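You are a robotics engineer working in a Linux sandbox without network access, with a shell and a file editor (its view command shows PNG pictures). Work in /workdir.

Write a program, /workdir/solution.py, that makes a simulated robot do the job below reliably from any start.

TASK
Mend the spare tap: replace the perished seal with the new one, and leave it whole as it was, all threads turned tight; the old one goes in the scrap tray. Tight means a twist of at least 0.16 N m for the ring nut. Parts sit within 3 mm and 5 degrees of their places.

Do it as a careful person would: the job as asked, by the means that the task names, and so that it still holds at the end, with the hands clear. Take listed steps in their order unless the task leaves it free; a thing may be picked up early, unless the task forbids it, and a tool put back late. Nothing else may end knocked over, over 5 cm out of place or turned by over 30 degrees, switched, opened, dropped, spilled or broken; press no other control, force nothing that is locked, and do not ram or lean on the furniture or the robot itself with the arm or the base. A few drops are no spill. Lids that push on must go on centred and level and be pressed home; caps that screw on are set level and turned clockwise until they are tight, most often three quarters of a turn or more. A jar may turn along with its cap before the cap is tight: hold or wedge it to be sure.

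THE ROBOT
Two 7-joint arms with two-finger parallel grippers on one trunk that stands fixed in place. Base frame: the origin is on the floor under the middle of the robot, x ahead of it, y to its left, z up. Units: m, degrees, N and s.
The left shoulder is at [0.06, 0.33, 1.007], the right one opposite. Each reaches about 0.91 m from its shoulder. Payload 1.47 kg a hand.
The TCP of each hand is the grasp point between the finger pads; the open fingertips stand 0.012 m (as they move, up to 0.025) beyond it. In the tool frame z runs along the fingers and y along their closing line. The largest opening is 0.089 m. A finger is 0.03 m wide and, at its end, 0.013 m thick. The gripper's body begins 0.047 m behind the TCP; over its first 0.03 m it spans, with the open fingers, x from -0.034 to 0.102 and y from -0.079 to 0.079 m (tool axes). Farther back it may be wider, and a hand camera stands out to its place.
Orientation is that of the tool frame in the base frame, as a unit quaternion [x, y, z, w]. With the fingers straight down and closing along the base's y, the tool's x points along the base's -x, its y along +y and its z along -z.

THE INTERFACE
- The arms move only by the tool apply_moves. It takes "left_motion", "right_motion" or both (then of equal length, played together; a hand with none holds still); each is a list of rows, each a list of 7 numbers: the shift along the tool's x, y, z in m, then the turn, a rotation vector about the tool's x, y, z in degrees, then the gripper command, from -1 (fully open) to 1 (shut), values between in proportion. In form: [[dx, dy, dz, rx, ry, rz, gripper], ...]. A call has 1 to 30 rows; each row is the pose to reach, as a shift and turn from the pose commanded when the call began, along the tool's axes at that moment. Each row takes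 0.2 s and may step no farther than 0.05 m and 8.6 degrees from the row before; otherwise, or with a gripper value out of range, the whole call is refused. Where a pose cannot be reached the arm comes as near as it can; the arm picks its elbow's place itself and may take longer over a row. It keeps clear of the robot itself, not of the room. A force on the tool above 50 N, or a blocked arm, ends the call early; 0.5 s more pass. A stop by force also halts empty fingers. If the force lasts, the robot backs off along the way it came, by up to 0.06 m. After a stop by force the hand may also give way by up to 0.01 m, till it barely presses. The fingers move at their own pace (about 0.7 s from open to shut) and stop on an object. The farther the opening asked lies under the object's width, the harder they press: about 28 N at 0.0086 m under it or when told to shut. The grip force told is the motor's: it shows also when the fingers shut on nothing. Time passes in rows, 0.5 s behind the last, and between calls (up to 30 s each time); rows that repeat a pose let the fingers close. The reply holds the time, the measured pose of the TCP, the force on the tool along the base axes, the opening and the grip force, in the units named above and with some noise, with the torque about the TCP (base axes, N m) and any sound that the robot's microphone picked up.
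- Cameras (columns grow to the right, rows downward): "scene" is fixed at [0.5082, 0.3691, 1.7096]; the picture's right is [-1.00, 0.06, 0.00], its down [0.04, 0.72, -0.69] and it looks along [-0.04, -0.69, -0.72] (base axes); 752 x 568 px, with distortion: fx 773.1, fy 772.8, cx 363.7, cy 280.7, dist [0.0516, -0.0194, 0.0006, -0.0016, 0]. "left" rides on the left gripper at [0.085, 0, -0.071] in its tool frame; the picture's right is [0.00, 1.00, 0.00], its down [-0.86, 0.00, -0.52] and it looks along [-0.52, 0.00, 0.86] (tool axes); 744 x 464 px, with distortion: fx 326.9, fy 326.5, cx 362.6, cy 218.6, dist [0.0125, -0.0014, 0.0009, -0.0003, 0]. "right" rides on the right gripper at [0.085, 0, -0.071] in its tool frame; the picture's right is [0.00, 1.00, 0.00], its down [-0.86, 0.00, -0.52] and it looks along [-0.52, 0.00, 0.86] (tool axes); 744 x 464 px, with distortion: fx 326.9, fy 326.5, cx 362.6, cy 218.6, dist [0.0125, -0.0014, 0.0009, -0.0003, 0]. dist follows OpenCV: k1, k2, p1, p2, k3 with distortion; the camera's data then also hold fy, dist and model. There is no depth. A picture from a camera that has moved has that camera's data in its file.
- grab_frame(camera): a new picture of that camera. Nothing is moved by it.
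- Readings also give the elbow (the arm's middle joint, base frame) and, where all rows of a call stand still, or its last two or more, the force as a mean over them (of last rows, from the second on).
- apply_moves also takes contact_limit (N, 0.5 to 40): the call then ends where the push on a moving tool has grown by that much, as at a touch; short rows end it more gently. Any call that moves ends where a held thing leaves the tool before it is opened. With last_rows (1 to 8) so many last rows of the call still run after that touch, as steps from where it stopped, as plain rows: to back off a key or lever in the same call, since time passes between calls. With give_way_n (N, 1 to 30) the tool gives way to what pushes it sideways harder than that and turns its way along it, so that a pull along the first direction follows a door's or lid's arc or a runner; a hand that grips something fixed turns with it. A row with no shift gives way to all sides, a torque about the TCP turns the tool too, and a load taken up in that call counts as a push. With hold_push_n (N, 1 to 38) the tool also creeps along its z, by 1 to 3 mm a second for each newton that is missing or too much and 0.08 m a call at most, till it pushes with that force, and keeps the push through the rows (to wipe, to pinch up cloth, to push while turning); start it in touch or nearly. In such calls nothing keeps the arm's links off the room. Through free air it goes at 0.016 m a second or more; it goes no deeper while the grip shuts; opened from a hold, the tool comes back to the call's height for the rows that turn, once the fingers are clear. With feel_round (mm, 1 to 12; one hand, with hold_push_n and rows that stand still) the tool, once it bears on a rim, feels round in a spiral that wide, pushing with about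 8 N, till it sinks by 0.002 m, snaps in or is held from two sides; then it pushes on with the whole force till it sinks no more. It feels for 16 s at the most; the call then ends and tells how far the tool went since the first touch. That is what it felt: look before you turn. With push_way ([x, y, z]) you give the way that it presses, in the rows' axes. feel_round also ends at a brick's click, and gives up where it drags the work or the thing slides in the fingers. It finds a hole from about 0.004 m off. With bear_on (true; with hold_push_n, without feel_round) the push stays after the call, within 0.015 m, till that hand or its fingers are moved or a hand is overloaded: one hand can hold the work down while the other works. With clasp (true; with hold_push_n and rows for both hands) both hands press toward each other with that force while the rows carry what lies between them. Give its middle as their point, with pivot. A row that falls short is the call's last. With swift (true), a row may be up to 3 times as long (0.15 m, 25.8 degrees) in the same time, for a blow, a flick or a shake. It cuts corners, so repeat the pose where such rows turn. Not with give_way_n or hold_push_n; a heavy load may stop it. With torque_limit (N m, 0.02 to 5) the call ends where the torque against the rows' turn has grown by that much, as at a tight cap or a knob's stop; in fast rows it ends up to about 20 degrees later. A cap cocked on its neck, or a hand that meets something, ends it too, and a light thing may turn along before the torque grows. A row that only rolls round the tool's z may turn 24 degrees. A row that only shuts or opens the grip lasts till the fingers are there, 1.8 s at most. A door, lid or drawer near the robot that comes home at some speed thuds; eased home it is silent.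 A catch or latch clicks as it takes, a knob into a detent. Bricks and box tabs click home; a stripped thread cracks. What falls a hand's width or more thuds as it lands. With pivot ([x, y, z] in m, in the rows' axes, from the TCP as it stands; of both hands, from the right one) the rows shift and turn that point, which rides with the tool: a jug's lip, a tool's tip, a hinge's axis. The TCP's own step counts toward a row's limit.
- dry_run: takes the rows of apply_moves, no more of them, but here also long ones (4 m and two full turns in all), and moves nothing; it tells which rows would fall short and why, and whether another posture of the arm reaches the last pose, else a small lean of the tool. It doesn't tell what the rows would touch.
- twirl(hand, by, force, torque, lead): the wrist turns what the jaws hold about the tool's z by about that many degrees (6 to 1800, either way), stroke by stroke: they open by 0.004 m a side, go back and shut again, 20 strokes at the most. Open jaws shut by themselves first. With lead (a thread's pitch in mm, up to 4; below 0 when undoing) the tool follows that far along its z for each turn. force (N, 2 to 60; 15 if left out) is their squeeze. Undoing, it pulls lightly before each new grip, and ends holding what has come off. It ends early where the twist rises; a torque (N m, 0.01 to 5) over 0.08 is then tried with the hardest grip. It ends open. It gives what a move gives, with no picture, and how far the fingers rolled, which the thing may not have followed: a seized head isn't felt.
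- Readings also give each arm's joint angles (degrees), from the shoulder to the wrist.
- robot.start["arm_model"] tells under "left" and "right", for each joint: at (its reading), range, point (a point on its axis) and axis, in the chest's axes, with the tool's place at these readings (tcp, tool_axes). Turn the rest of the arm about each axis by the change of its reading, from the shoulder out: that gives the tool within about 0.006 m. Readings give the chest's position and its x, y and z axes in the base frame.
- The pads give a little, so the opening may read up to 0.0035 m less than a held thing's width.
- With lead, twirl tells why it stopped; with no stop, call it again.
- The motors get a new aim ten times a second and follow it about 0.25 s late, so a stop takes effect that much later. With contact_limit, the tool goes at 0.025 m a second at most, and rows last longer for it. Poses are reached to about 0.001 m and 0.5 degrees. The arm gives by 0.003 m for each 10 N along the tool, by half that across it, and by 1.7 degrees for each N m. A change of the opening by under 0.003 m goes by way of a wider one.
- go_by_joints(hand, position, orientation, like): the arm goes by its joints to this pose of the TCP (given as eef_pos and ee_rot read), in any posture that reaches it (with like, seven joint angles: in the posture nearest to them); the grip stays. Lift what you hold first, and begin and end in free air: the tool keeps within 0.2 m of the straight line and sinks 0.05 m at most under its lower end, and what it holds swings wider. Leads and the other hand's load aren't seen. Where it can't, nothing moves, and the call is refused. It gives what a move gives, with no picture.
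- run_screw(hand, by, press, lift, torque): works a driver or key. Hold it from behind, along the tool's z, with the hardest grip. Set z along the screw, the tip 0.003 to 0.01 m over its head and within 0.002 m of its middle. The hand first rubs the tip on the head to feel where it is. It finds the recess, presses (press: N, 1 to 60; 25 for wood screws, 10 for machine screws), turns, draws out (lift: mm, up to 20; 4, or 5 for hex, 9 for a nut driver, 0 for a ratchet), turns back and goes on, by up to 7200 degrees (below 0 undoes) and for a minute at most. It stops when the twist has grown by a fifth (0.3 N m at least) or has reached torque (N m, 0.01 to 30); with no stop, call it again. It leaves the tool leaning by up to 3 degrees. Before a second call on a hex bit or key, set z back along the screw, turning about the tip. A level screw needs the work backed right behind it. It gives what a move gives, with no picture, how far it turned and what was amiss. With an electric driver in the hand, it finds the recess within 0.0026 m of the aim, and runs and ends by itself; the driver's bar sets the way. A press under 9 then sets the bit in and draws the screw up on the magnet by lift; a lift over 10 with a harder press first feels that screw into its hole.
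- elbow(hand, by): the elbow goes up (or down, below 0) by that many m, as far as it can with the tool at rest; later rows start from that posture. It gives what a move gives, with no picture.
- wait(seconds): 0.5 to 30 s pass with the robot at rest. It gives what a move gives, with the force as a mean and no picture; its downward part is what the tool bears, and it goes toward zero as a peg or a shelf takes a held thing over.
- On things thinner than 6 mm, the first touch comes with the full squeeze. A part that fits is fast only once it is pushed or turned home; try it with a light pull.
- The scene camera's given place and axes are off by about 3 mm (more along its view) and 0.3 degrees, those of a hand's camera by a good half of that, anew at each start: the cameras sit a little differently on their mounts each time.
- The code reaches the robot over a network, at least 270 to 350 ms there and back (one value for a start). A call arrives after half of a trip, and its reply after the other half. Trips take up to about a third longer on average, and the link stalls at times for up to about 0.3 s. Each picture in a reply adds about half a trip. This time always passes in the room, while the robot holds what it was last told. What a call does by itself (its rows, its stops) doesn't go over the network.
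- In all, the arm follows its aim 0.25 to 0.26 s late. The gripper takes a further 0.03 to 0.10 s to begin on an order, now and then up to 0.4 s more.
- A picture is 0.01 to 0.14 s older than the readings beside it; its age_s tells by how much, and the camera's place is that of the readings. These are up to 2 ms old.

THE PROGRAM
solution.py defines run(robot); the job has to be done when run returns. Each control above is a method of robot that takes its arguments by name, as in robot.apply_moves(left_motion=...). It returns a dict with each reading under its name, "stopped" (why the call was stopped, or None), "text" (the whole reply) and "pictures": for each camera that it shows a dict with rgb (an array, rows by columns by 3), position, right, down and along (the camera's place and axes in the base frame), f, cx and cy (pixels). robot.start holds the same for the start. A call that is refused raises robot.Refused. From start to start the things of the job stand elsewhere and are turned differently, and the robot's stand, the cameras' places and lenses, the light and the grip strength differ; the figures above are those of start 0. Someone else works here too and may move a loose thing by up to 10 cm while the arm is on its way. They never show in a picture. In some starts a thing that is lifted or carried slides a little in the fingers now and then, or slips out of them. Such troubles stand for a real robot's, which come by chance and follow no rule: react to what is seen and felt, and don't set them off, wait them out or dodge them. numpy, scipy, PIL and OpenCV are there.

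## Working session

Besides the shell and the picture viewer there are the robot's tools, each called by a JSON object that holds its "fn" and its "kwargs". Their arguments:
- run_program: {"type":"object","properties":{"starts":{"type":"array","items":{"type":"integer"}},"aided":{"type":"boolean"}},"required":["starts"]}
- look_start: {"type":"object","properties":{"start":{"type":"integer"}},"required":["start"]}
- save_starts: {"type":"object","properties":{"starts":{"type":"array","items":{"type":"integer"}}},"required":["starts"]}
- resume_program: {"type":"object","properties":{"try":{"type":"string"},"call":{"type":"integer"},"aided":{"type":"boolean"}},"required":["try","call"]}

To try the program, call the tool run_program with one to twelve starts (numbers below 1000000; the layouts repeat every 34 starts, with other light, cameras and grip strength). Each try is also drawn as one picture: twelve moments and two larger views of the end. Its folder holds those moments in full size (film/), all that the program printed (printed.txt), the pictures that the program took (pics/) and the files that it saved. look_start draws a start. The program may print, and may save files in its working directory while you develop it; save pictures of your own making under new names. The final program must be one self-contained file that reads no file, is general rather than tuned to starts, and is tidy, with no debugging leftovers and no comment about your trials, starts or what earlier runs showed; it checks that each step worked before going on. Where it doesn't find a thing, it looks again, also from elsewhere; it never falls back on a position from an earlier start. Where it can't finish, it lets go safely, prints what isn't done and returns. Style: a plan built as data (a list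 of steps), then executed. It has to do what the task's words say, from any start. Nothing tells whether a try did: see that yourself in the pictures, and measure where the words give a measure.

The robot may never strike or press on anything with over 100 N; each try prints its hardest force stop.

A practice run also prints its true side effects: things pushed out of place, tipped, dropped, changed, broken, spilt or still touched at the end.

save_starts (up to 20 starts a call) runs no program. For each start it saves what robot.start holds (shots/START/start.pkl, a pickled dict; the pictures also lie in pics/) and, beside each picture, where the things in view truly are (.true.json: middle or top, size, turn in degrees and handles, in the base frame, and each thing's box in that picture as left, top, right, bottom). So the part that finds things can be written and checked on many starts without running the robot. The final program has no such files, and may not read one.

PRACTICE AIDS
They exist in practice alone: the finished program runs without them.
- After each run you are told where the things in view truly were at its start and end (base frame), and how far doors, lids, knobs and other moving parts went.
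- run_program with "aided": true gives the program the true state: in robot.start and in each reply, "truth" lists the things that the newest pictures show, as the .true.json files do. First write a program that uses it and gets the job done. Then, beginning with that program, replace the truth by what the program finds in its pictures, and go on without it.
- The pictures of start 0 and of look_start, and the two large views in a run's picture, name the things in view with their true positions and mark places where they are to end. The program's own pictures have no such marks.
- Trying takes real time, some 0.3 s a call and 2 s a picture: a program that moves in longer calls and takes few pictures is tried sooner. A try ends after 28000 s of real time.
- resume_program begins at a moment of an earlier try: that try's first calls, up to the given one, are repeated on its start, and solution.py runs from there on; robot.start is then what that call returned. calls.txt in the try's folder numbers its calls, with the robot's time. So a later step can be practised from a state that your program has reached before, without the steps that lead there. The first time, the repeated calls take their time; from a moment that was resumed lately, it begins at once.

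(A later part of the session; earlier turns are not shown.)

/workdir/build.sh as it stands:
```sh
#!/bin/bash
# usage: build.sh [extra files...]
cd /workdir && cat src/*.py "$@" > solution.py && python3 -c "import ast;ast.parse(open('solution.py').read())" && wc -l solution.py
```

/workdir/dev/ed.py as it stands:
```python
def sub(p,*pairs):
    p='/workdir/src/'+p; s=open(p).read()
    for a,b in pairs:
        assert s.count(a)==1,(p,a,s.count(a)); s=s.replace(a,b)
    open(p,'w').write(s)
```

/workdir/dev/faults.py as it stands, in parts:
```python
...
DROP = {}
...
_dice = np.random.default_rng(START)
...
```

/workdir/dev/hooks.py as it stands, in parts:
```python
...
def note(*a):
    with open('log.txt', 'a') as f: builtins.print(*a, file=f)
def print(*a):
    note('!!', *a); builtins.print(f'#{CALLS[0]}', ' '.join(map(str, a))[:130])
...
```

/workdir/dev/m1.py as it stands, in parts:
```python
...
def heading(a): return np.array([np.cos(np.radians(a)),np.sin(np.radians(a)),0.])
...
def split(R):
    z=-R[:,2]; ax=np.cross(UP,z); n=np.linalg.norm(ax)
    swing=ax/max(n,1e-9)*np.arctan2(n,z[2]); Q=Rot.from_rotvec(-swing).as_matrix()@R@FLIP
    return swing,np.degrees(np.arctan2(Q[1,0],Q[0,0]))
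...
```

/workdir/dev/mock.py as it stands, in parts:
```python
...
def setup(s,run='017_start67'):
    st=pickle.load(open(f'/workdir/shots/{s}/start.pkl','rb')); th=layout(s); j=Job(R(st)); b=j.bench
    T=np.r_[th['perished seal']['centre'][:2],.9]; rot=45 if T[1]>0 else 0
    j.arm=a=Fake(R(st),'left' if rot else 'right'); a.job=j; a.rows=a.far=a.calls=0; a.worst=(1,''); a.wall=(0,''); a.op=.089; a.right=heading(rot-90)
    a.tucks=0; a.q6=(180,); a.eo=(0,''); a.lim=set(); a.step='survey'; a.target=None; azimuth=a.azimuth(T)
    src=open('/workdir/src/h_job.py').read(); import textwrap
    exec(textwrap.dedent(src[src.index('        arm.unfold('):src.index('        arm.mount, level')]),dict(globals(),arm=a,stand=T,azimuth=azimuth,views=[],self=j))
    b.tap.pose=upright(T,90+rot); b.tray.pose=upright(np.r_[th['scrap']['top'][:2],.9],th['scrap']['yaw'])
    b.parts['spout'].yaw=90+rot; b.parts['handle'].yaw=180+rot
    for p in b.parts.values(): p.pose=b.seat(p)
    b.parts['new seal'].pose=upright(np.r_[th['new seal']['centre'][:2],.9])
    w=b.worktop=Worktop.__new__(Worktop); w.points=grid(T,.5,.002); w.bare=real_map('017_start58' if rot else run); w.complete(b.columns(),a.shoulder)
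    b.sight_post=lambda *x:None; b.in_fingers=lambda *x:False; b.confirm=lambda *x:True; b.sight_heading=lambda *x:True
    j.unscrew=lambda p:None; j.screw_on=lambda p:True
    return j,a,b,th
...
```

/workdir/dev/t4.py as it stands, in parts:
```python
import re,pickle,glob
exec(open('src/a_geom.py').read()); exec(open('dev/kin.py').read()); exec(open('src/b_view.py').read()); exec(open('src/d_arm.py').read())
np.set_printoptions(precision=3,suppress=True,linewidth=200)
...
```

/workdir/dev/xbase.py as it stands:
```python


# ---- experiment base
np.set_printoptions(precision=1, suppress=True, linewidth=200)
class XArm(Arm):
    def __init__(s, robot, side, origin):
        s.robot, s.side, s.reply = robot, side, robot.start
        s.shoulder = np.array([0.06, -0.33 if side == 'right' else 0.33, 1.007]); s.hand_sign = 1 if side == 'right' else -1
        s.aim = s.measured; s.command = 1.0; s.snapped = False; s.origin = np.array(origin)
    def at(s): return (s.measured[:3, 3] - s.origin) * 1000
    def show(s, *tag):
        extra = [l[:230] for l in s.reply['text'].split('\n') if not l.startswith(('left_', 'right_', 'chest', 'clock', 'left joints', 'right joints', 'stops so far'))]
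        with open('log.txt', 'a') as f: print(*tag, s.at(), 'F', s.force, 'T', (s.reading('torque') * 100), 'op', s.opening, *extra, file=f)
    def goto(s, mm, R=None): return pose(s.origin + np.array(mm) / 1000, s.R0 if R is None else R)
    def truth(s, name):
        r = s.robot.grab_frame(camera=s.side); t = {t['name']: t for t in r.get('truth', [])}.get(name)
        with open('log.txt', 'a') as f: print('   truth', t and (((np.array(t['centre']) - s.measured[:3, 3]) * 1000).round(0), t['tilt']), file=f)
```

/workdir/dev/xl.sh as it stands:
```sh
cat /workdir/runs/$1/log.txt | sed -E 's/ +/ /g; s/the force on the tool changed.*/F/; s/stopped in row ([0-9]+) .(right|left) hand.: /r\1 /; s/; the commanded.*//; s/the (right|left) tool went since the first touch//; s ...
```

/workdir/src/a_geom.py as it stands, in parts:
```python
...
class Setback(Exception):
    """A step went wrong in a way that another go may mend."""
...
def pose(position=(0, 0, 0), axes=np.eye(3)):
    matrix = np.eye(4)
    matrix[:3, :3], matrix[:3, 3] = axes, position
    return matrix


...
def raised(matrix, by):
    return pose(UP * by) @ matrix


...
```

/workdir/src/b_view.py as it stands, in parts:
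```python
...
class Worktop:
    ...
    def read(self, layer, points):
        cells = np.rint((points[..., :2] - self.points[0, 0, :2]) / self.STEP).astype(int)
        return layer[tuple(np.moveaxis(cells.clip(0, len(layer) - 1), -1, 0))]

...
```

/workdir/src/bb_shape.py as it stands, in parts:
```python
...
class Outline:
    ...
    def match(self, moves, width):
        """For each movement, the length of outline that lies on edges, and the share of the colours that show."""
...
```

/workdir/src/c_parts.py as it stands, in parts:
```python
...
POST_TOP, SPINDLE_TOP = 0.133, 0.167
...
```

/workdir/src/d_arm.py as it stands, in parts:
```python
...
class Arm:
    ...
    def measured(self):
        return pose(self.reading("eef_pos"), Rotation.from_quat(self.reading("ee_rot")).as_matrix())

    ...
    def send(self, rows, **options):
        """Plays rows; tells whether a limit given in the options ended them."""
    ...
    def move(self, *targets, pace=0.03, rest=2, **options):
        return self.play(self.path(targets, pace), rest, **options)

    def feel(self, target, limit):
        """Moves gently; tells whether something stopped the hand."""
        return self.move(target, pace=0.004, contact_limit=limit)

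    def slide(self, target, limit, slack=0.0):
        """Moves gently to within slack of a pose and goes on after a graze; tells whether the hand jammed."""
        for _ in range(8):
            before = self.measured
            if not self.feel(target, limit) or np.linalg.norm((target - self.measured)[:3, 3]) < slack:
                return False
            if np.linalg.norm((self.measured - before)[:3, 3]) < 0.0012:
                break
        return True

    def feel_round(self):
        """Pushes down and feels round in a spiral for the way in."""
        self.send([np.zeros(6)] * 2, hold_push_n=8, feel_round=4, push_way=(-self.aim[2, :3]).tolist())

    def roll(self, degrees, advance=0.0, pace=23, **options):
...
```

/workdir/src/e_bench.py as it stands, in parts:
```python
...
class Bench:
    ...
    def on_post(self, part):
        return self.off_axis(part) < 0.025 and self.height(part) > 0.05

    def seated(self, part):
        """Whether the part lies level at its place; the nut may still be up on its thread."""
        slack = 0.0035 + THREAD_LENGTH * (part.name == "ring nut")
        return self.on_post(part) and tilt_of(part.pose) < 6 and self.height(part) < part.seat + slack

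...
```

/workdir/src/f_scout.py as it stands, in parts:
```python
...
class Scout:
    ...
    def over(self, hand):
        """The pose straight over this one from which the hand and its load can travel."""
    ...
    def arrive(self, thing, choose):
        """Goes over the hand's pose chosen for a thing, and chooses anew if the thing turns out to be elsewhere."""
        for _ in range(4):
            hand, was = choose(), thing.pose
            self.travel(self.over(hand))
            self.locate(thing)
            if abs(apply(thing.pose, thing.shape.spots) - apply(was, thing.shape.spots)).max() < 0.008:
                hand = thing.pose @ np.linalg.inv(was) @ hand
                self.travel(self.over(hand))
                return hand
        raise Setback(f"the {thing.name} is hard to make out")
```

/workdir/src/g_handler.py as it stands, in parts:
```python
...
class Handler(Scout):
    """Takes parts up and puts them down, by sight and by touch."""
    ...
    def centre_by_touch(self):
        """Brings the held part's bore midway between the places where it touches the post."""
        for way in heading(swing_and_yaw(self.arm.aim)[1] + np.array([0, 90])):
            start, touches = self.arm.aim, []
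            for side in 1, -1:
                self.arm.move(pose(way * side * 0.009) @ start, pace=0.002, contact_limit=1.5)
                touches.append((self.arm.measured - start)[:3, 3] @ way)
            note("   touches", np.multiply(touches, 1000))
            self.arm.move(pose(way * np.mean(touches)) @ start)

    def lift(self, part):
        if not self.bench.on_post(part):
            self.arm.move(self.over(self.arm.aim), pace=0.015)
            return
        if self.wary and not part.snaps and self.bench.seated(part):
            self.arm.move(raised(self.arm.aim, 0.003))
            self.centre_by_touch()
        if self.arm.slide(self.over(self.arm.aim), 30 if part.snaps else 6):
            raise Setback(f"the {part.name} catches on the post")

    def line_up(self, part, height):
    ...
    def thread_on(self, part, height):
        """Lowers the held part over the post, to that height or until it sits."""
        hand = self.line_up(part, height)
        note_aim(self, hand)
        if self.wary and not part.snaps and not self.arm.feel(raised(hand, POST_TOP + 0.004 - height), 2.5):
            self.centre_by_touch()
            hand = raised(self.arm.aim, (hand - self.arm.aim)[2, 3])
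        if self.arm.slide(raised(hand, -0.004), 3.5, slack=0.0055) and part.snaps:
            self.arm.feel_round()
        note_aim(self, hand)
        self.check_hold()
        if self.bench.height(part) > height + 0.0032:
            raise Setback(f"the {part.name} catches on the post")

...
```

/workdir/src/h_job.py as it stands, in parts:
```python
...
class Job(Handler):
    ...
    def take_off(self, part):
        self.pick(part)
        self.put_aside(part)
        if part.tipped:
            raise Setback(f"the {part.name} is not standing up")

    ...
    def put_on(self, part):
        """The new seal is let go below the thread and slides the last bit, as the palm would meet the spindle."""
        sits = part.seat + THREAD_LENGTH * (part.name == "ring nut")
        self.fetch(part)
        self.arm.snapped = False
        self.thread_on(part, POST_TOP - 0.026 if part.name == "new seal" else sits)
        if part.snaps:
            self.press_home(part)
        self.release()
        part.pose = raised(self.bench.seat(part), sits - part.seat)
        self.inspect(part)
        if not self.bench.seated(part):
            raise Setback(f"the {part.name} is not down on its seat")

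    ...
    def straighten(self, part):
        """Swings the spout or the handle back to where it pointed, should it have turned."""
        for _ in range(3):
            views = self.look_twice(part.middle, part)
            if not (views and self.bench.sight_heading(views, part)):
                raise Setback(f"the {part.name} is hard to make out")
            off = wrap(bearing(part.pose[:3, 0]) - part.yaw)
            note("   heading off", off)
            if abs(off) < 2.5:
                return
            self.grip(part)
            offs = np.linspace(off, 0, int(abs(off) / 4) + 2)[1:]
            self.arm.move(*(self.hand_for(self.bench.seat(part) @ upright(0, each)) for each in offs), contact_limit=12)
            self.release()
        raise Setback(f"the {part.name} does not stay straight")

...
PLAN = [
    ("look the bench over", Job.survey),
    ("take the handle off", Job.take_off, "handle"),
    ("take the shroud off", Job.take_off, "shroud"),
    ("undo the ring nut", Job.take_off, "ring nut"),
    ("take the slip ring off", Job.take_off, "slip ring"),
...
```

```bash
cd /workdir; dev/xl.sh 027_start150
```

```text
start [0.9 -0.4 69.5] F [0. 0.2 0.1] T [2. -4. -2.] op 214
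 truth (([0., 8., -15.]), 1)
 up [1. 0.2 149.] F [-0.1 0. -1.9] T [4. 1. -2.] op 209
 truth (([0., 8., -16.]), 1)
catch (2, 0) [1.7 -0.1 127.2] F [0.1 0.3 -2.2] T [7. 4. -1.] op 209 r13 F
 feel_round 5 [-0.1 -1. 70.] F [-1.2 -1.4 0.5] T [-4. 8. 1.] op 209 : [-0.0016, -0.0011, -0.0005] r2 it sank and bears again, or is held from two sides
catch (2, 0) [0.3 -0.7 69.5] F [-0.1 0.3 -2.4] T [5. 2. 1.] op 209 r3 F
 end [0.3 -0.7 69.5] F [-0.1 0.3 -2.4] T [5. 2. 1.] op 209 r3 F
 truth (([0., 8., -15.]), 2)
 up [0.6 -0.9 101.9] F [-0.6 0.6 -3.4] T [-7. 1. 0.] op 209 r11 F
 up [0.5 -0.8 102.1] F [0.2 -1. -3.9] T [-9. 2. 3.] op 209 r3 F
 up [0.1 -1. 102.3] F [0.3 0.1 -4.2] T [-7. 7. 3.] op 209 r3 F
 up [0.1 -1. 102.4] F [0. -0.1 -4.3] T [-12. 3. 4.] op 209 r3 F
 up [0.2 -1.1 102.6] F [0.7 -0.2 -3.6] T [-10. 8. 2.] op 209 r3 F
 up [0.1 -1.1 102.8] F [-0.9 0.5 -4.5] T [-8. 6. 0.] op 209 r3 F
 up [0.1 -1.1 102.9] F [0.1 0.7 -3.9] T [-9. 3. 2.] op 209 r3 F
 up [0.3 -1.1 103.] F [-1.8 -1.2 -4.8] T [-12. 6. 0.] op 209 r3 F
 up [0.2 -1.1 103.2] F [-1.3 0.3 -5.1] T [-15. 4. -3.] op 209 r3 F
 up [-0.2 -1. 103.2] F [1.1 -0.9 -3.1] T [-13. 3. 9.] op 209 r3 F
 up [-0.1 -1.1 103.4] F [0.5 -0.6 -3.8] T [-14. 5. 4.] op 209 r3 F
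 up [0.1 -1.1 103.5] F [-0.5 -0.7 -4.1] T [-10. 9. 0.] op 209 r3 F
 truth (([0., 7., -16.]), 3)
catch (0, -2) [0.5 -0.8 103.3] F [0.2 -1.3 -2.7] T [-11. 2. 4.] op 209 r3 F
 feel_round 5 [0. -0.2 69.7] F [-0. -0.1 0.8] T [2. 4. 2.] op 209 : [-0.0007, -0.0004, -0.0011] r2 it sank and bears again, or is held from two sides
 end [0. -0.2 69.7] F [-0. -0.1 0.8] T [2. 4. 2.] op 209 : [-0.0007, -0.0004, -0.0011] r2 it sank and bears again, or is held from two sides
 truth (([0., 8., -15.]), 1)
 up [-0.6 -0.9 101.3] F [0.8 -0.5 -3.8] T [-15. 0. 1.] op 209 r11 F
 up [-0.6 -0.9 101.4] F [0.3 -0.1 -3.4] T [-11. 3. -1.] op 209 r3 F
 up [-0.6 -0.9 101.5] F [0. 0.3 -4.] T [-10. 8. -3.] op 209 r3 F
 up [-0.5 -0.8 101.7] F [-0.4 -2.5 -3.5] T [-16. 5. -10.] op 209 r3 F
 up [-0.2 -0.9 102.1] F [-0.6 -3. -5.9] T [-16. 10. -5.] op 209 r3 F
 up [-0.3 -1. 102.3] F [0.2 -0.8 -5.8] T [-12. 8. -1.] op 209 r2 F
 up [-0.6 -1. 102.4] F [0.4 0.1 -3.9] T [-10. 4. 0.] op 209 r3 F
 up [-0.4 -1. 102.5] F [-0.5 0.4 -4.5] T [-9. 5. 0.] op 209 r3 F
 up [-0.5 -1. 102.6] F [-0.1 0.4 -3.9] T [-13. 4. -1.] op 209 r3 F
 up [0. -0.8 102.8] F [0.1 -0.5 -4.7] T [-10. 7. -5.] op 209 r3 F
 up [-0.1 -0.8 102.9] F [-0.7 -0.8 -3.9] T [-5. 4. -2.] op 209 r3 F
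 up [-0.2 -0.8 103.] F [-0.4 -0.2 -3.5] T [-10. 8. -3.] op 209 r3 F
 truth (([1., 7., -17.]), 3)
catch (0, 2) [-0.9 -0.7 94.] F [1.4 1. -4.7] T [6. -2. 1.] op 209 r6 F
 feel_round 5 [-0.2 -0.3 69.8] F [0.5 2.1 1.1] T [3. -4. 3.] op 209 : [0.0001, 0.0009, -0.0019] r2 it sank and bears again, or is held from two sides
 end [-0.2 -0.3 69.8] F [0.5 2.1 1.1] T [3. -4. 3.] op 209 : [0.0001, 0.0009, -0.0019] r2 it sank and bears again, or is held from two sides
 truth (([1., 8., -16.]), 2)
 up [-0.4 -0.4 79.8] F [0.8 0.9 -3.2] T [-8. -2. 6.] op 209 r5 F
 up [0.1 -0.4 80.] F [-2.6 1. -5.2] T [-7. 2. -3.] op 209 r3 F
 up [0.1 -0.3 79.5] F [-0.2 0. -4.8] T [-13. -3. 5.] op 209 r3 F
 up [0.1 -0.3 79.7] F [-1.3 -0.6 -4.5] T [-15. 4. 3.] op 209 r3 F
 up [-0.1 -0.4 79.8] F [0.2 -0.8 -3.8] T [-14. -5. 6.] op 209 r2 F
 up [-0.3 -0.4 80.] F [0.3 -0.5 -3.8] T [-6. -4. 0.] op 209 r3 F
 up [-0.8 -0.4 79.9] F [1.8 0.8 -3.2] T [-10. -5. 11.] op 209 r3 F
 up [-0.6 -0.4 79.5] F [0.4 -0.3 -3.1] T [-11. -4. 4.] op 209 r3 F
 up [-0.6 -0.5 79.6] F [0.5 0.2 -3.6] T [-11. -3. 6.] op 209 r3 F
 up [-0.6 -0.5 79.7] F [0.1 0.9 -3.5] T [-7. 0. 2.] op 209 r2 F
 up [-0.3 -0.5 79.9] F [-1.6 0. -3.5] T [-9. 5. -2.] op 209 r3 F
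 up [-0.5 -0.5 80.] F [-0.8 -0.3 -3.5] T [-9. -6. 2.] op 209 r3 F
 truth (([1., 8., -17.]), 2)
catch (-1.5, 0) [-0.8 0.1 71.7] F [0.3 -0.6 -2.6] T [3. -5. 6.] op 209 r6 F
 feel_round 8 [-0.6 -0.2 70.6] F [-0.3 -1.1 5.2] T [-2. 0. -3.] op 209 : [0.0002, -0.0007, -0.0008] r2 it sank and bears again, or is held from two sides
catch (-1.5, 0) [-0.3 0.1 69.9] F [0.2 0. -1.2] T [2. -1. -1.] op 209 r3 F
 end [-0.3 0.1 69.9] F [0.2 0. -1.2] T [2. -1. -1.] op 209 r3 F
 truth (([1., 8., -16.]), 2)
 up [-0.4 -0.3 90.1] F [0.2 -1.3 -4.6] T [-12. 2. -1.] op 209 r8 F
 up [-0.5 -0.2 90.2] F [-0.4 -0.1 -3.5] T [-7. 6. -1.] op 209 r2 F
 up [-0.6 -0.2 90.3] F [0.3 0.3 -3.2] T [-6. -2. 2.] op 209 r3 F
 up [-0.3 -0.2 90.4] F [-1.1 0.6 -4.9] T [-8. 6. -1.] op 209 r3 F
 up [-0.3 -0.2 90.6] F [-1. 0.5 -3.2] T [-7. 5. -4.] op 209 r3 F
 up [-0.5 -0.2 90.4] F [0.3 0.8 -3.1] T [-11. 3. 3.] op 209 r3 F
 up [-0.4 -0.2 90.6] F [-0.2 -3.2 -4.2] T [-10. 6. -3.] op 209 r3 F
 up [-0.4 -0.3 90.6] F [-0.6 -0.8 -4.2] T [-14. 2. 1.] op 209 r3 F
 up [-0.3 -0.3 90.5] F [-0.8 0.2 -4.5] T [-11. 10. 2.] op 209 r3 F
 up [-0.1 -0.3 90.6] F [-0.8 -0.1 -4.1] T [-5. 7. -4.] op 209 r3 F
 up [-0.4 -0.2 90.7] F [-0.7 0.3 -4.] T [-10. 7. -3.] op 209 r3 F
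 up [-0.3 -0.2 90.8] F [-0.4 0.3 -4.9] T [-7. 7. 1.] op 209 r2 F
 truth (([1., 7., -16.]), 2)
catch (0.6, 0) [-1. 0.2 73.3] F [-0.6 0.1 -2.5] T [5. 1. 0.] op 209 r12 F
 feel_round 5 [-2.1 0.6 70.1] F [0.1 0.6 2.1] T [2. -5. 1.] op 209 : [-0.0013, -0.0001, -0.0015] r2 it sank and bears again, or is held from two sides
catch (0.6, 0) [-1.9 0.7 70.3] F [-0.3 -0.2 -1.6] T [4. 1. -3.] op 209 r3 F
 feel_round 5 [-0.7 1. 70.1] F [0.4 -0.4 2.7] T [2. -5. 0.] op 209 : [0.0004, 0.0003, -0.0002] r2 it sank and bears again, or is held from two sides
catch (0.6, 0) [-0.9 0.6 70.6] F [1.2 2.3 -1.1] T [12. -2. 2.] op 209 r3 F
 feel_round 5 [-0.7 1. 70.9] F [-0.3 0.4 2.5] T [2. -3. 22.] op 209 : [0.0004, 0.0005, 0.0004]
catch (0.6, 0) [-1.4 1. 70.7] F [1.9 0.1 -1.3] T [4. 0. 21.] op 209 r3 F
 feel_round 5 [3. 1.9 70.7] F [1.2 -0.3 2.6] T [-1. -10. 7.] op 209 : [0.0043, 0.0007, -0.0001] r2 it sank and bears again, or is held from two sides
catch (0.6, 0) [3.2 1.8 70.8] F [0.3 -0.2 -0.9] T [2. -1. 3.] op 209 r2 F
 feel_round 5 [5.6 2.1 70.5] F [-0.1 -0. 2.3] T [-14. 22. -26.] op 213 : [0.0019, 0.0002, -0.0004]
catch (0.6, 0) [5.6 2.1 70.7] F [-1.8 -2.2 -0.8] T [-1. 2. -5.] op 213 r3 F
 feel_round 5 [3.6 1.8 70.8] F [0. -1.5 2.6] T [1. 0. 3.] op 209 : [-0.002, -0.0004, 0.0005] r2 it sank and bears again, or is held from two sides
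 end [3.6 1.8 70.8] F [0. -1.5 2.6] T [1. 0. 3.] op 209 : [-0.002, -0.0004, 0.0005] r2 it sank and bears again, or is held from two sides
 truth (([2., 5., -16.]), 1)
 up [2.9 1.8 84.9] F [0.1 -0.1 -5.] T [1. 0. -2.] op 209 r6 F
 up [3.2 1.9 91.] F [0.1 1.2 -4.6] T [-11. 6. -3.] op 209 r4 F
 up [3. 1.8 91.2] F [-0.6 0.3 -3.5] T [-7. -1. 1.] op 209 r3 F
 up [3.4 1.7 91.2] F [0.1 0.5 -4.] T [-5. 8. -3.] op 209 r2 F
 up [3.2 1.7 91.4] F [0.3 0.4 -4.4] T [-8. 6. 4.] op 209 r3 F
 up [3.2 1.6 91.9] F [-0.4 0. -3.4] T [-7. 6. -3.] op 209 r3 F
 up [3.4 1.6 92.1] F [-1.5 0.6 -4.1] T [-5. 11. -4.] op 209 r3 F
 up [3.4 1.6 92.2] F [-0.4 0.5 -3.7] T [-13. 5. -1.] op 209 r3 F
 up [4.1 1.6 92.2] F [-4.2 -0.6 -5.7] T [-12. 9. -16.] op 209 r3 F
 up [4.6 1.7 94.7] F [-2.1 -0.9 -2.] T [-3. 10. -8.] op 209 r3 F
 up [4.5 1.8 107.7] F [-1.6 -2.7 -2.5] T [-9. 8. -6.] op 209 r6 F
 up [3.6 1.4 110.4] F [-1.2 -2.9 -4.7] T [-12. 4. -2.] op 209 r3 F
 truth (([2., 5., -17.]), 3)
catch (0, 0) [3. 1.2 108.5] F [-1.3 -0.8 -3.] T [-1. 4. -3.] op 209 r3 F
 feel_round 5 [3.9 2.1 70.8] F [-0.9 1.1 0.8] T [6. -3. 3.] op 209 : [-0.0002, 0.0004, -0.0013] r2 it sank and bears again, or is held from two sides
catch (0, 0) [3.9 2.2 70.8] F [0.4 0.3 -1.6] T [6. -2. 1.] op 209 r3 F
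 feel_round 5 [4. 3. 70.8] F [-0.6 -0.2 2.] T [-7. 5. -6.] op 209 : [-0.0005, 0.0007, 0.0001]
catch (0, 0) [3.8 2.9 70.8] F [0.4 0.2 -2.2] T [0. 0. -2.] op 209 r3 F
 feel_round 5 [2.2 2.7 71.2] F [-0.3 1.1 2.4] T [14. 0. 1.] op 209 : [-0.0021, -0.0002, 0.0005]
catch (0, 0) [2.4 3. 70.8] F [0.7 0.6 -1.9] T [7. -5. -2.] op 209 r2 F
 feel_round 5 [4.1 3. 71.4] F [-0.3 0.7 2.2] T [-7. -5. -6.] op 209 : [0.0018, -0.0002, 0.0007]
catch (0, 0) [4.1 3.5 70.5] F [0.5 0.7 -1.3] T [8. -5. 3.] op 209 r3 F
 feel_round 5 [2.6 3.9 70.8] F [-0.1 -0.1 2.3] T [2. 8. -10.] op 209 : [-0.0016, 0.0005, 0.0003]
catch (0, 0) [2.9 3.7 70.8] F [-0.2 -0.3 -3.3] T [7. -2. 3.] op 209 r3 F
 feel_round 5 [-0.1 4.7 69.8] F [0.2 0.1 2.3] T [-10. -12. 26.] op 212 : [-0.003, 0.0008, -0.0007]
 end [-0.1 4.7 69.8] F [0.2 0.1 2.3] T [-10. -12. 26.] op 212 : [-0.003, 0.0008, -0.0007]
 truth (([0., 3., -16.]), 2)
 up [-1.3 4.8 72.4] F [0.9 -1.5 -1.3] T [0. 0. 7.] op 212 r4 F
 up [-0.4 4.4 88.1] F [0.4 -1.3 -2.] T [-7. 2. 9.] op 212 r6 F
 up [-0.5 4.3 88.4] F [-0.2 0.1 -3.4] T [-5. 1. 0.] op 212 r3 F
 up [-0.4 4.3 88.6] F [0.4 -0.2 -1.7] T [0. 1. -2.] op 212 r3 F
 up [-0.4 4.3 88.9] F [-0.2 -1.6 -2.7] T [-6. -2. 0.] op 212 r3 F
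 up [-0.4 4.3 89.1] F [0.9 -0.4 -3.9] T [-5. 0. 2.] op 212 r3 F
 up [-0.4 4.3 89.2] F [-0.4 1. -4.2] T [-6. -3. 4.] op 212 r3 F
 up [-0.4 4.3 89.3] F [-0.4 0.1 -4.1] T [-4. 0. 1.] op 212 r3 F
 up [-0.8 4.4 89.4] F [3. 0.5 -3.] T [-10. -9. 13.] op 212 r3 F
 up [-0.1 4.4 89.6] F [0.1 -0.2 -5.] T [-14. 3. 2.] op 212 r3 F
 up [0.2 4.4 89.7] F [-1.3 -0.5 -4.7] T [-4. 3. 2.] op 212 r3 F
 up [-0.2 4.2 89.9] F [-0.2 0.2 -3.6] T [-1. 2. 0.] op 212 r2 F
 truth (([1., 3., -17.]), 2)
```

```bash
cd /workdir; cat > dev/x3.py <<'E'
def run(robot):
    A = XArm(robot, 'right', [0.4897, -0.1540, 1.0136 - 0.0697]); A.R0 = A.measured[:3, :3]
    down = (-A.R0[2]).tolist(); up = A.R0[2].tolist()
    def out(off):
        A.move(A.goto([*off, 70]), contact_limit=4)
        for _ in range(5):
            stopped = A.move(raised(A.aim, 0.175 - A.at()[2] / 1000), pace=0.002, contact_limit=3); A.show('up', off)
            if not stopped: break
            A.send([np.zeros(6)] * 2, hold_push_n=5, feel_round=3, push_way=up); A.show('  feel up')
        A.truth('swivel spout')
    def inn(off):
        A.move(A.goto([*off, 170]), pace=0.004, contact_limit=5)
        for k in range(3):
            if not A.move(raised(A.aim, (64 - A.at()[2]) / 1000), pace=0.002, contact_limit=3.0): break
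            A.show('catch', off)
            if A.at()[2] < 72: break
            A.send([np.zeros(6)] * 2, hold_push_n=5, feel_round=3, push_way=down); A.show('  feel down')
            if A.at()[2] < 72: break
        A.truth('swivel spout')
    for a, b in ((1.3, 0), (0, 2)), ((0, 1.3), (0, -2)), ((0, -1.3), (-2, 0)), ((-1.3, 0), (0, 0)):
        out(a); inn(b)
E
./build.sh dev/xbase.py dev/x3.py; python3 - <<'E'
import glob,re,collections
res=collections.defaultdict(list)
for f in sorted(glob.glob('/workdir/runs/0[12]*/log.txt')):
    step=None; n=None
    for l in open(f).read().split('\n'):
        if l.startswith('STEP'): step=l[5:]; n=[]
        elif n is not None and l.startswith(('   hold','!!')):
            if step.endswith(' 0') and ('spout off' in step or 'slip ring off' in step or 'old seal in' in step): res[step].append(f[14:17]+':'+','.join(n)+l[0].strip())
            n=None
        elif n is not None and re.match(r'\d+ \[\d+\] \d+ c ',l) and 'stopped' in l: n.append(str(round((float(re.findall(r'\[([^\]]*)\]',l)[1].split()[2])-.9)*1000)))
for k,v in res.items(): print(k,' '.join(v))
E
```

```text
1773 solution.py
take the slip ring off 0 017: 017: 017: 018: 018: 018: 019: 019: 019: 020: 021: 022:
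take the spout off 0 017:128! 017:125! 017: 018: 018: 018: 019: 019: 019: 020: 021: 022:
put the old seal in the scrap tray 0 017:120! 018:103,145 018: 018: 019: 019: 019:157 020:141 021: 022:
```

{"fn": "resume_program", "kwargs": {"try": "022_start150", "call": 120, "aided": true}}

```text
start 150: the program ran to its end; ended at 702 s after 63 calls; force stops 0; side effects: mx spout is still touched; picture: runs/028_start150/film.png
truly, at the start (base frame, m): new seal middle [0.55, -0.128, 0.904], turned -130.0 degrees; swivel spout middle [0.49, -0.146, 1.0], turned -90.0 degrees; slip ring middle [0.49, -0.209, 1.014], turned -90.0 degrees; tap shroud middle [0.49, -0.21, 1.036], turned -90.0 degrees; tap handle middle [0.456, -0.21, 1.07], turned -90.0 degrees; perished seal middle [0.49, -0.21, 0.964], turned -90.0 degrees; scrap top [0.552, -0.441, 0.904], turned 143.0 degrees
truly, at the end (base frame, m): new seal middle [0.55, -0.128, 0.904], turned -130.0 degrees; swivel spout middle [0.491, -0.146, 0.999], turned -90.0 degrees; ring nut middle [0.552, -0.33, 0.907], turned 173.0 degrees; tap handle middle [0.485, 0.026, 0.917], turned 59.0 degrees; perished seal middle [0.49, -0.211, 0.964], turned -92.0 degrees; scrap top [0.552, -0.441, 0.904], turned 143.0 degrees; kettle switch middle [0.743, -0.287, 0.938], turned to 0.0 degrees (shut 0.0, open 14.0); scrap tray middle [0.552, -0.441, 0.911], turned 143.0 degrees; kitchen scale tare button middle [0.744, -0.015, 0.919], slid to -0.0 (shut 0.0, open 0.002); kettle middle [0.84, -0.263, 1.014], turned -90.0 degrees; kettle lid middle [0.841, -0.235, 1.115], turned to -0.0 degrees (shut 0.0, open 82.0); kettle base middle [0.84, -0.232, 0.911], turned -90.0 degrees; kitchen scale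 middle [0.83, 0.04, 0.909], turned -90.0 degrees
truly, parts that move: kettle switch turns from 0 (shut) to 14 (open) degrees: 0 at the start, 0 to 0 on the way, 0 at the end; kitchen scale tare button slides from 0 (shut) to 2 (open) mm: -0 at the start, -0 to -0 on the way, -0 at the end; kettle lid turns from 0 (shut) to 82 (open) degrees: -0 at the start, -0 to -0 on the way, -0 at the end
```

```bash
cd /workdir; dev/xl.sh 028_start150 | head -60
```

```text
up (1.3, 0) [1.3 -0.8 74.6] F [-0.9 -0.2 -2.2] T [4. -1. 0.] op 207 r6 F
 feel up [1.6 -0.8 126.9] F [-0.1 -0.4 -2.5] T [5. 2. -1.] op 207 : [0.0004, -0.0001, 0.0472]
up (1.3, 0) [1.1 -1. 132.8] F [-0.2 0.3 -2.] T [-2. 1. 3.] op 207 r5 F
 feel up [0.4 0.3 213.4] F [-0.1 -0.5 -2.4] T [9. -1. 1.] op 207
up (1.3, 0) [0.4 0.3 175.3] F [0.1 -0.1 -2.3] T [8. 0. 0.] op 207
 truth (([-0., 7., -15.]), 6)
catch (0, 2) [-0.2 1.4 146.5] F [-0.2 -0.5 -3.4] T [5. -1. -4.] op 207 r13 F
 feel down [1. -0.5 72.] F [0.1 -1.4 -0.2] T [6. -3. 0.] op 207 : [0.0011, -0.0007, -0.0332] r2 it sank and bears again, or is held from two sides
 truth (([0., 9., -16.]), 1)
up (0, 1.3) [0.9 -0.8 99.2] F [-0.2 -0.3 -2.] T [-4. 4. -3.] op 207 r16 F
 feel up [0.8 -1.2 113.8] F [-0.4 -0.9 -5.8] T [-4. 1. 5.] op 207 : [0.0001, 0.0003, 0.0012] r2 it sank and bears again, or is held from two sides
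up (0, 1.3) [0.7 -1.3 114.] F [-0.1 -0.3 -4.1] T [-6. 2. 2.] op 207 r3 F
 feel up [-1.3 -1.4 118.4] F [0.7 -0.9 -6.9] T [-13. -26. 25.] op 214 : [-0.0023, -0.0001, 0.0041]
up (0, 1.3) [-1.5 -1.3 118.5] F [0.8 -0.3 -4.6] T [-11. 0. -7.] op 214 r2 F
 feel up [0.5 -0.8 119.4] F [0.8 0.6 -7.4] T [0. -2. 1.] op 207 : [0.0022, 0.0003, 0.0011] r2 it sank and bears again, or is held from two sides
up (0, 1.3) [0.3 -0.8 119.5] F [-0.1 0. -3.4] T [-3. -5. 12.] op 207 r2 F
 feel up [-0.5 -0.5 123.4] F [0.3 -0.5 -6.8] T [-8. -8. 27.] op 213 : [-0.0004, 0.0003, 0.0037]
up (0, 1.3) [-0.5 -0.5 123.5] F [-1.2 -0.8 -3.9] T [-6. 6. 4.] op 213 r2 F
 feel up [-0.8 -0.7 126.8] F [0.4 0.2 -6.8] T [-5. 7. -4.] op 213 : [-0.0006, -0.0001, 0.0033] r2 it sank and bears again, or is held from two sides
 truth (([1., 5., -19.]), 6)
catch (0, -2) [-0.9 -0.5 126.9] F [-0.8 -0.1 -2.6] T [4. 3. -2.] op 213 r2 F
 feel down [0.3 1.8 73.8] F [-0.6 1.4 -0.8] T [3. -1. -1.] op 209 : [0.0005, 0.0015, -0.0419] r2 it sank and bears again, or is held from two sides
catch (0, -2) [0. 2.1 73.6] F [0. -0.1 -2.1] T [2. -1. 3.] op 209 r3 F
 feel down [-0.3 1.9 73.6] F [-0.3 -0.4 2.7] T [6. -4. 1.] op 209 : [0.0002, -0.0004, 0.0001] r2 it sank and bears again, or is held from two sides
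catch (0, -2) [-0.2 2.4 72.8] F [-0.3 0.6 -2.2] T [4. -2. 1.] op 209 r3 F
 feel down [1.3 3.2 73.] F [-0.6 0.9 2.3] T [-8. 5. -2.] op 209 : [0.0012, 0.0006, 0.0]
 truth (([1., 5., -18.]), 2)
up (0, -1.3) [0. 1.8 83.2] F [0.1 1. -3.] T [-1. 1. -1.] op 209 r8 F
 feel up [2.2 1.6 88.2] F [-0.6 -0.4 -7.1] T [-31. -1. 12.] op 209 : [0.002, -0.0003, 0.0049]
up (0, -1.3) [1.7 1.7 88.7] F [-0.8 -0.6 -4.6] T [-11. 3. 4.] op 209 r2 F
 feel up [-2.5 1.5 95.6] F [-0.4 -0.6 -7.2] T [-6. -3. -6.] op 209 : [-0.0041, -0.0003, 0.0069] r2 it sank and bears again, or is held from two sides
up (0, -1.3) [-2.5 1.5 95.7] F [-0.8 -0.2 -3.7] T [-3. -3. -9.] op 209 r3 F
 feel up [-8.3 6.1 106.4] F [0.3 0.1 -6.9] T [-1. 2. 0.] op  : [-0.0056, 0.0046, 0.0106] r2 the held thing left the tool
up (0, -1.3) [-8.5 5.7 174.1] F [-0.1 -0.5 -0.1] T [-2. 2. -1.] op 
 truth (([11., 2., -118.]), 2)
catch (-2, 0) [-2.6 -0.5 85.7] F [-0.3 -0.3 0.5] T [0. 2. 0.] op  r15 F
 feel down [-5.4 -6.3 83.] F [-0.3 -1.7 4.9] T [-2. -2. -2.] op  : [-0.0036, -0.006, -0.0027]
catch (-2, 0) [-5.5 -6.5 83.] F [-0.6 -0.1 1.5] T [-1. 1. 4.] op  r2 F
 feel down [-6.4 -10. 81.5] F [-0.1 -1.6 5.1] T [7. -2. 2.] op  : [-0.0011, -0.0033, -0.0014]
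catch (-2, 0) [-6.3 -10.4 81.5] F [-0.4 0.2 0.4] T [1. -2. 2.] op  r2 F
 feel down [-7.5 -11.8 81.] F [-0.1 -1.9 5.] T [-1. -6. -3.] op  : [-0.0018, -0.0017, -0.0006]
 truth (([8., 20., -26.]), 2)
up (-1.3, 0) [-8.8 -12.1 172.5] F [-0.2 -0. 0.1] T [4. -2. 2.] op 
 truth (([9., 20., -117.]), 2)
catch (0, 0) [-0.8 0.1 85.9] F [0.4 0.5 0.5] T [-2. -1. -1.] op  r15 F
 feel down [-0.6 -2.5 84.4] F [-0.7 -1.9 4.9] T [3. 2. 4.] op  : [-0.0002, -0.0027, -0.001]
catch (0, 0) [-0.5 -2.3 84.7] F [-0.9 -1.6 2.1] T [-3. -1. 0.] op  r3 F
 feel down [0.2 -4.6 83.8] F [-0.8 -1.4 5.] T [7. -1. 2.] op  : [0.0005, -0.0029, -0.0011]
catch (0, 0) [0.2 -4.7 84.] F [-0.4 -0.5 1.] T [-2. 1. 0.] op  r3 F
 feel down [-3.1 -9.5 82.] F [-0.2 -1.8 5.] T [8. -3. 4.] op  : [-0.0031, -0.0048, -0.002]
 truth (([4., 18., -27.]), 2)
```

```bash
cd /workdir; python3 - <<'E'
exec(open('dev/ed.py').read())
sub('src/d_arm.py',
('''    def feel(self, target, limit):
        """Moves gently; tells whether something stopped the hand."""
        return self.move(target, pace=0.004, contact_limit=limit)

    def slide(self, target, limit, slack=0.0):
        """Moves gently to within slack of a pose and goes on after a graze; tells whether the hand jammed."""
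        for _ in range(8):
            before = self.measured
            if not self.feel(target, limit) or np.linalg.norm((target - self.measured)[:3, 3]) < slack:
                return False
            if np.linalg.norm((self.measured - before)[:3, 3]) < 0.0012:
                break
        return True

    def feel_round(self):
        """Pushes down and feels round in a spiral for the way in."""
        self.send([np.zeros(6)] * 2, hold_push_n=8, feel_round=4, push_way=(-self.aim[2, :3]).tolist())
''','''    def feel(self, target, limit, pace=0.004):
        """Moves gently; tells whether something stopped the hand."""
        return self.move(target, pace=pace, contact_limit=limit)

    def slide(self, target, limit):
        """Moves gently and goes on after a graze; tells whether the hand jammed."""
        for _ in range(8):
            before = self.measured
            if not self.feel(target, limit, 0.003):
                return False
            if np.linalg.norm((self.measured - before)[:3, 3]) < 0.0012:
                break
        return True

    def feel_round(self, push):
        """Feels round in a spiral for the way in, and pushes on downwards."""
        self.send([np.zeros(6)] * 2, hold_push_n=push, feel_round=4, push_way=(-self.aim[2, :3]).tolist())
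'''))
sub('src/g_handler.py',
('''                self.arm.move(pose(way * side * 0.009) @ start, pace=0.002, contact_limit=1.5)
''','''                self.arm.feel(pose(way * side * 0.006) @ start, 1.5, 0.001)
'''),
('''        if self.wary and not part.snaps and self.bench.seated(part):
            self.arm.move(raised(self.arm.aim, 0.003))
            self.centre_by_touch()
        if self.arm.slide(self.over(self.arm.aim), 30 if part.snaps else 6):
            raise Setback(f"the {part.name} catches on the post")
''','''        for _ in range(3):
            if not self.arm.slide(self.over(self.arm.aim), 30 if part.snaps else 5):
                return
            self.arm.feel(raised(self.arm.aim, -0.003), 3, 0.001)
            self.centre_by_touch()
        raise Setback(f"the {part.name} catches on the post")
'''),
('''        """Lowers the held part over the post, to that height or until it sits."""
''','''        """Lowers the held part over the post to that height; where it catches, the hand feels for the way."""
'''),
('''        if self.wary and not part.snaps and not self.arm.feel(raised(hand, POST_TOP + 0.004 - height), 2.5):
            self.centre_by_touch()
            hand = raised(self.arm.aim, (hand - self.arm.aim)[2, 3])
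        if self.arm.slide(raised(hand, -0.004), 3.5, slack=0.0055) and part.snaps:
            self.arm.feel_round()
''','''        for _ in range(4):
            self.arm.feel(raised(hand, -0.004), 3, 0.002)
            short = (self.arm.measured - hand)[2, 3]
            if short < 0.0032:
                break
            self.arm.feel_round(8 if part.snaps else 4)
            hand = raised(self.arm.aim, (hand - self.arm.aim)[2, 3])
            if (self.arm.aim - hand)[2, 3] > short - 0.0015:
                break
'''))
sub('src/h_job.py',('POST_TOP - 0.026 if','POST_TOP - 0.0295 if'))
E
cat >> dev/faults.py <<'E'
def onoff(job, part):
    job.put_on(part)
def offon(job, part):
    job.take_off(part)
if START in SKEW:
    _line_up2, _lift = Handler.line_up, Handler.lift
    def _skew_line_up(self, part, height):
        hand = _line_up2(self, part, height)
        if not self.wary:
            d = heading(_dice.random() * 360) * SKEW[START] * _dice.random() ** 0.5; hand = pose(d) @ hand; note('INDUCED aim', d * 1000); self.arm.move(self.over(hand))
        return hand
    def _skew_lift(self, part):
        if not self.wary and self.bench.on_post(part) and part.name in ('spout', 'old seal'):
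            d = heading(_dice.random() * 360) * SKEW[START] * _dice.random() ** 0.5; note('INDUCED skew', d * 1000); self.arm.feel(pose(d) @ self.arm.aim, 3)
        _lift(self, part)
    Handler.line_up, Handler.lift = _skew_line_up, _skew_lift
for _after, _name, _n in AGAIN.get(START, []):
    _k = [w for w, *_ in PLAN].index(_after) + 1
    PLAN[_k:_k] = [('again on ' + _name, onoff, _name), ('again off ' + _name, offon, _name)] * _n
E
cat > dev/faultlist.py <<'E'
AIM = {}; DROP = {}; DRILL = {}
SKEW = {171: 0.002, 172: 0.002}
AGAIN = {171: [('take the spout off', 'spout', 3)], 172: [('take the spout off', 'spout', 3)]}
E
./build.sh dev/hooks.py dev/faults.py
```

```text
1859 solution.py
Traceback (most recent call last):
  File "<stdin>", line 2, in <module>
  File "<string>", line 2, in sub
FileNotFoundError: [Errno 2] No such file or directory: '/workdir/src/src/d_arm.py'
```

{"fn": "run_program", "kwargs": {"starts": [171,172], "aided": true}}

```text
start 171: the program ran to its end; ended at 1312 s after 527 calls; force stops 0; side effects: none; picture: runs/029_start171/film.png
truly, at the start (base frame, m): new seal middle [0.368, -0.105, 0.904], turned -77.0 degrees; swivel spout middle [0.49, 0.004, 1.0], turned -90.0 degrees; slip ring middle [0.49, -0.059, 1.014], turned -90.0 degrees; tap shroud middle [0.49, -0.06, 1.036], turned -90.0 degrees; tap handle middle [0.456, -0.06, 1.07], turned -90.0 degrees; perished seal middle [0.49, -0.06, 0.964], turned -90.0 degrees; scrap top [0.509, -0.217, 0.904], turned 146.0 degrees
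truly, at the end (base frame, m): new seal middle [0.49, -0.06, 0.964], turned -113.0 degrees; swivel spout middle [0.49, 0.004, 1.0], turned -90.0 degrees; slip ring middle [0.49, -0.06, 1.014], turned -131.0 degrees; tap shroud middle [0.49, -0.06, 1.036], turned -120.0 degrees; tap handle middle [0.456, -0.06, 1.07], turned -90.0 degrees; perished seal middle [0.51, -0.214, 0.908], turned 165.0 degrees; scrap top [0.509, -0.217, 0.904], turned 146.0 degrees; scrap tray middle [0.509, -0.217, 0.911], turned 146.0 degrees
truly, parts that move: kettle switch turns from 0 (shut) to 14 (open) degrees: 0 at the start, 0 to 0 on the way, 0 at the end; kettle lid turns from 0 (shut) to 82 (open) degrees: -0 at the start, -0 to -0 on the way, -0 at the end; kitchen scale tare button slides from 0 (shut) to 2 (open) mm: -0 at the start, -0 to -0 on the way, -0 at the end; middle cupboard drawer slides from 0 (shut) to 473 (open) mm: 0 at the start, 0 to 0 on the way, 0 at the end; left pan cupboard door turns from 0 (shut) to 108 (open) degrees: 0 at the start, 0 to 0 on the way, 0 at the end
#107 Setback (take the slip ring off): stopped in row 21 (right hand): the held thing left the tool; the commanded pose is now the meas
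#158 Setback (again on spout): the spout catches on the post
#197 Setback (again on spout): the spout slipped out of the fingers
#250 Setback (again on spout): stopped in row 7 (right hand): the held thing left the tool; the commanded pose is now the measured one
#329 Setback (fit the new seal): the new seal catches on the post
#343 Setback (fit the new seal): the new seal catches on the post
#507 Setback (put the handle back): the handle catches on the post
#527 The tap is mended.

start 172: the program ran to its end; ended at 867 s after 243 calls; force stops 0; side effects: mx shroud on the floor; picture: runs/029_start172/film.png
truly, at the start (base frame, m): new seal middle [0.506, -0.038, 0.904], turned -44.0 degrees; swivel spout middle [0.44, -0.096, 1.0], turned -90.0 degrees; slip ring middle [0.44, -0.159, 1.014], turned -90.0 degrees; tap shroud middle [0.44, -0.16, 1.036], turned -90.0 degrees; tap handle middle [0.406, -0.16, 1.07], turned -90.0 degrees; perished seal middle [0.44, -0.16, 0.964], turned -90.0 degrees; scrap top [0.402, -0.313, 0.904], turned -148.0 degrees; kitchen scale tare button middle [0.694, 0.035, 0.919], slid to -0.0 (shut 0.0, open 0.002); kettle lid middle [0.791, -0.186, 1.115], turned to -0.0 degrees (shut 0.0, open 82.0); scrap tray middle [0.402, -0.313, 0.911], turned -148.0 degrees
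truly, at the end (base frame, m): new seal middle [0.506, -0.038, 0.904], turned -44.0 degrees; swivel spout middle [0.44, -0.096, 1.0], turned -90.0 degrees; slip ring middle [0.44, -0.159, 1.014], turned -90.0 degrees; ring nut middle [0.44, -0.16, 1.026], turned -90.0 degrees; tap shroud middle [0.279, -0.079, 0.015], turned -92.0 degrees; tap handle middle [0.571, -0.368, 0.917], turned 90.0 degrees; perished seal middle [0.44, -0.16, 0.964], turned -90.0 degrees; scrap top [0.402, -0.313, 0.904], turned -148.0 degrees; scrap tray middle [0.402, -0.313, 0.911], turned -148.0 degrees; kettle switch middle [0.693, -0.238, 0.938], turned to 0.0 degrees (shut 0.0, open 14.0); kettle lid middle [0.791, -0.186, 1.115], turned to -0.0 degrees (shut 0.0, open 82.0)
truly, parts that move: kitchen scale tare button slides from 0 (shut) to 2 (open) mm: -0 at the start, -0 to -0 on the way, -0 at the end; kettle lid turns from 0 (shut) to 82 (open) degrees: -0 at the start, -0 to -0 on the way, -0 at the end; kettle switch turns from 0 (shut) to 14 (open) degrees: 0 at the start, 0 to 0 on the way, 0 at the end; middle cupboard drawer slides from 0 (shut) to 473 (open) mm: 0 at the start, 0 to 0 on the way, 0 at the end
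#38 Setback (take the shroud off): stopped in row 15 (right hand): the held thing left the tool; the commanded pose is now the measure
#94 Setback (take the shroud off): the shroud is nowhere to be seen
#147 Setback (take the shroud off): the shroud is hard to make out
#232 Setback (take the shroud off): the shroud is hard to make out
#236 Setback (take the shroud off): the arm fell short
#240 Setback (take the shroud off): stopped in row 3 (right hand): the held thing left the tool; the commanded pose is now the measured
#243 Not done: take the shroud off; undo the ring nut; take the slip ring off; take the spout off; again on spout; again off spout; aga
```

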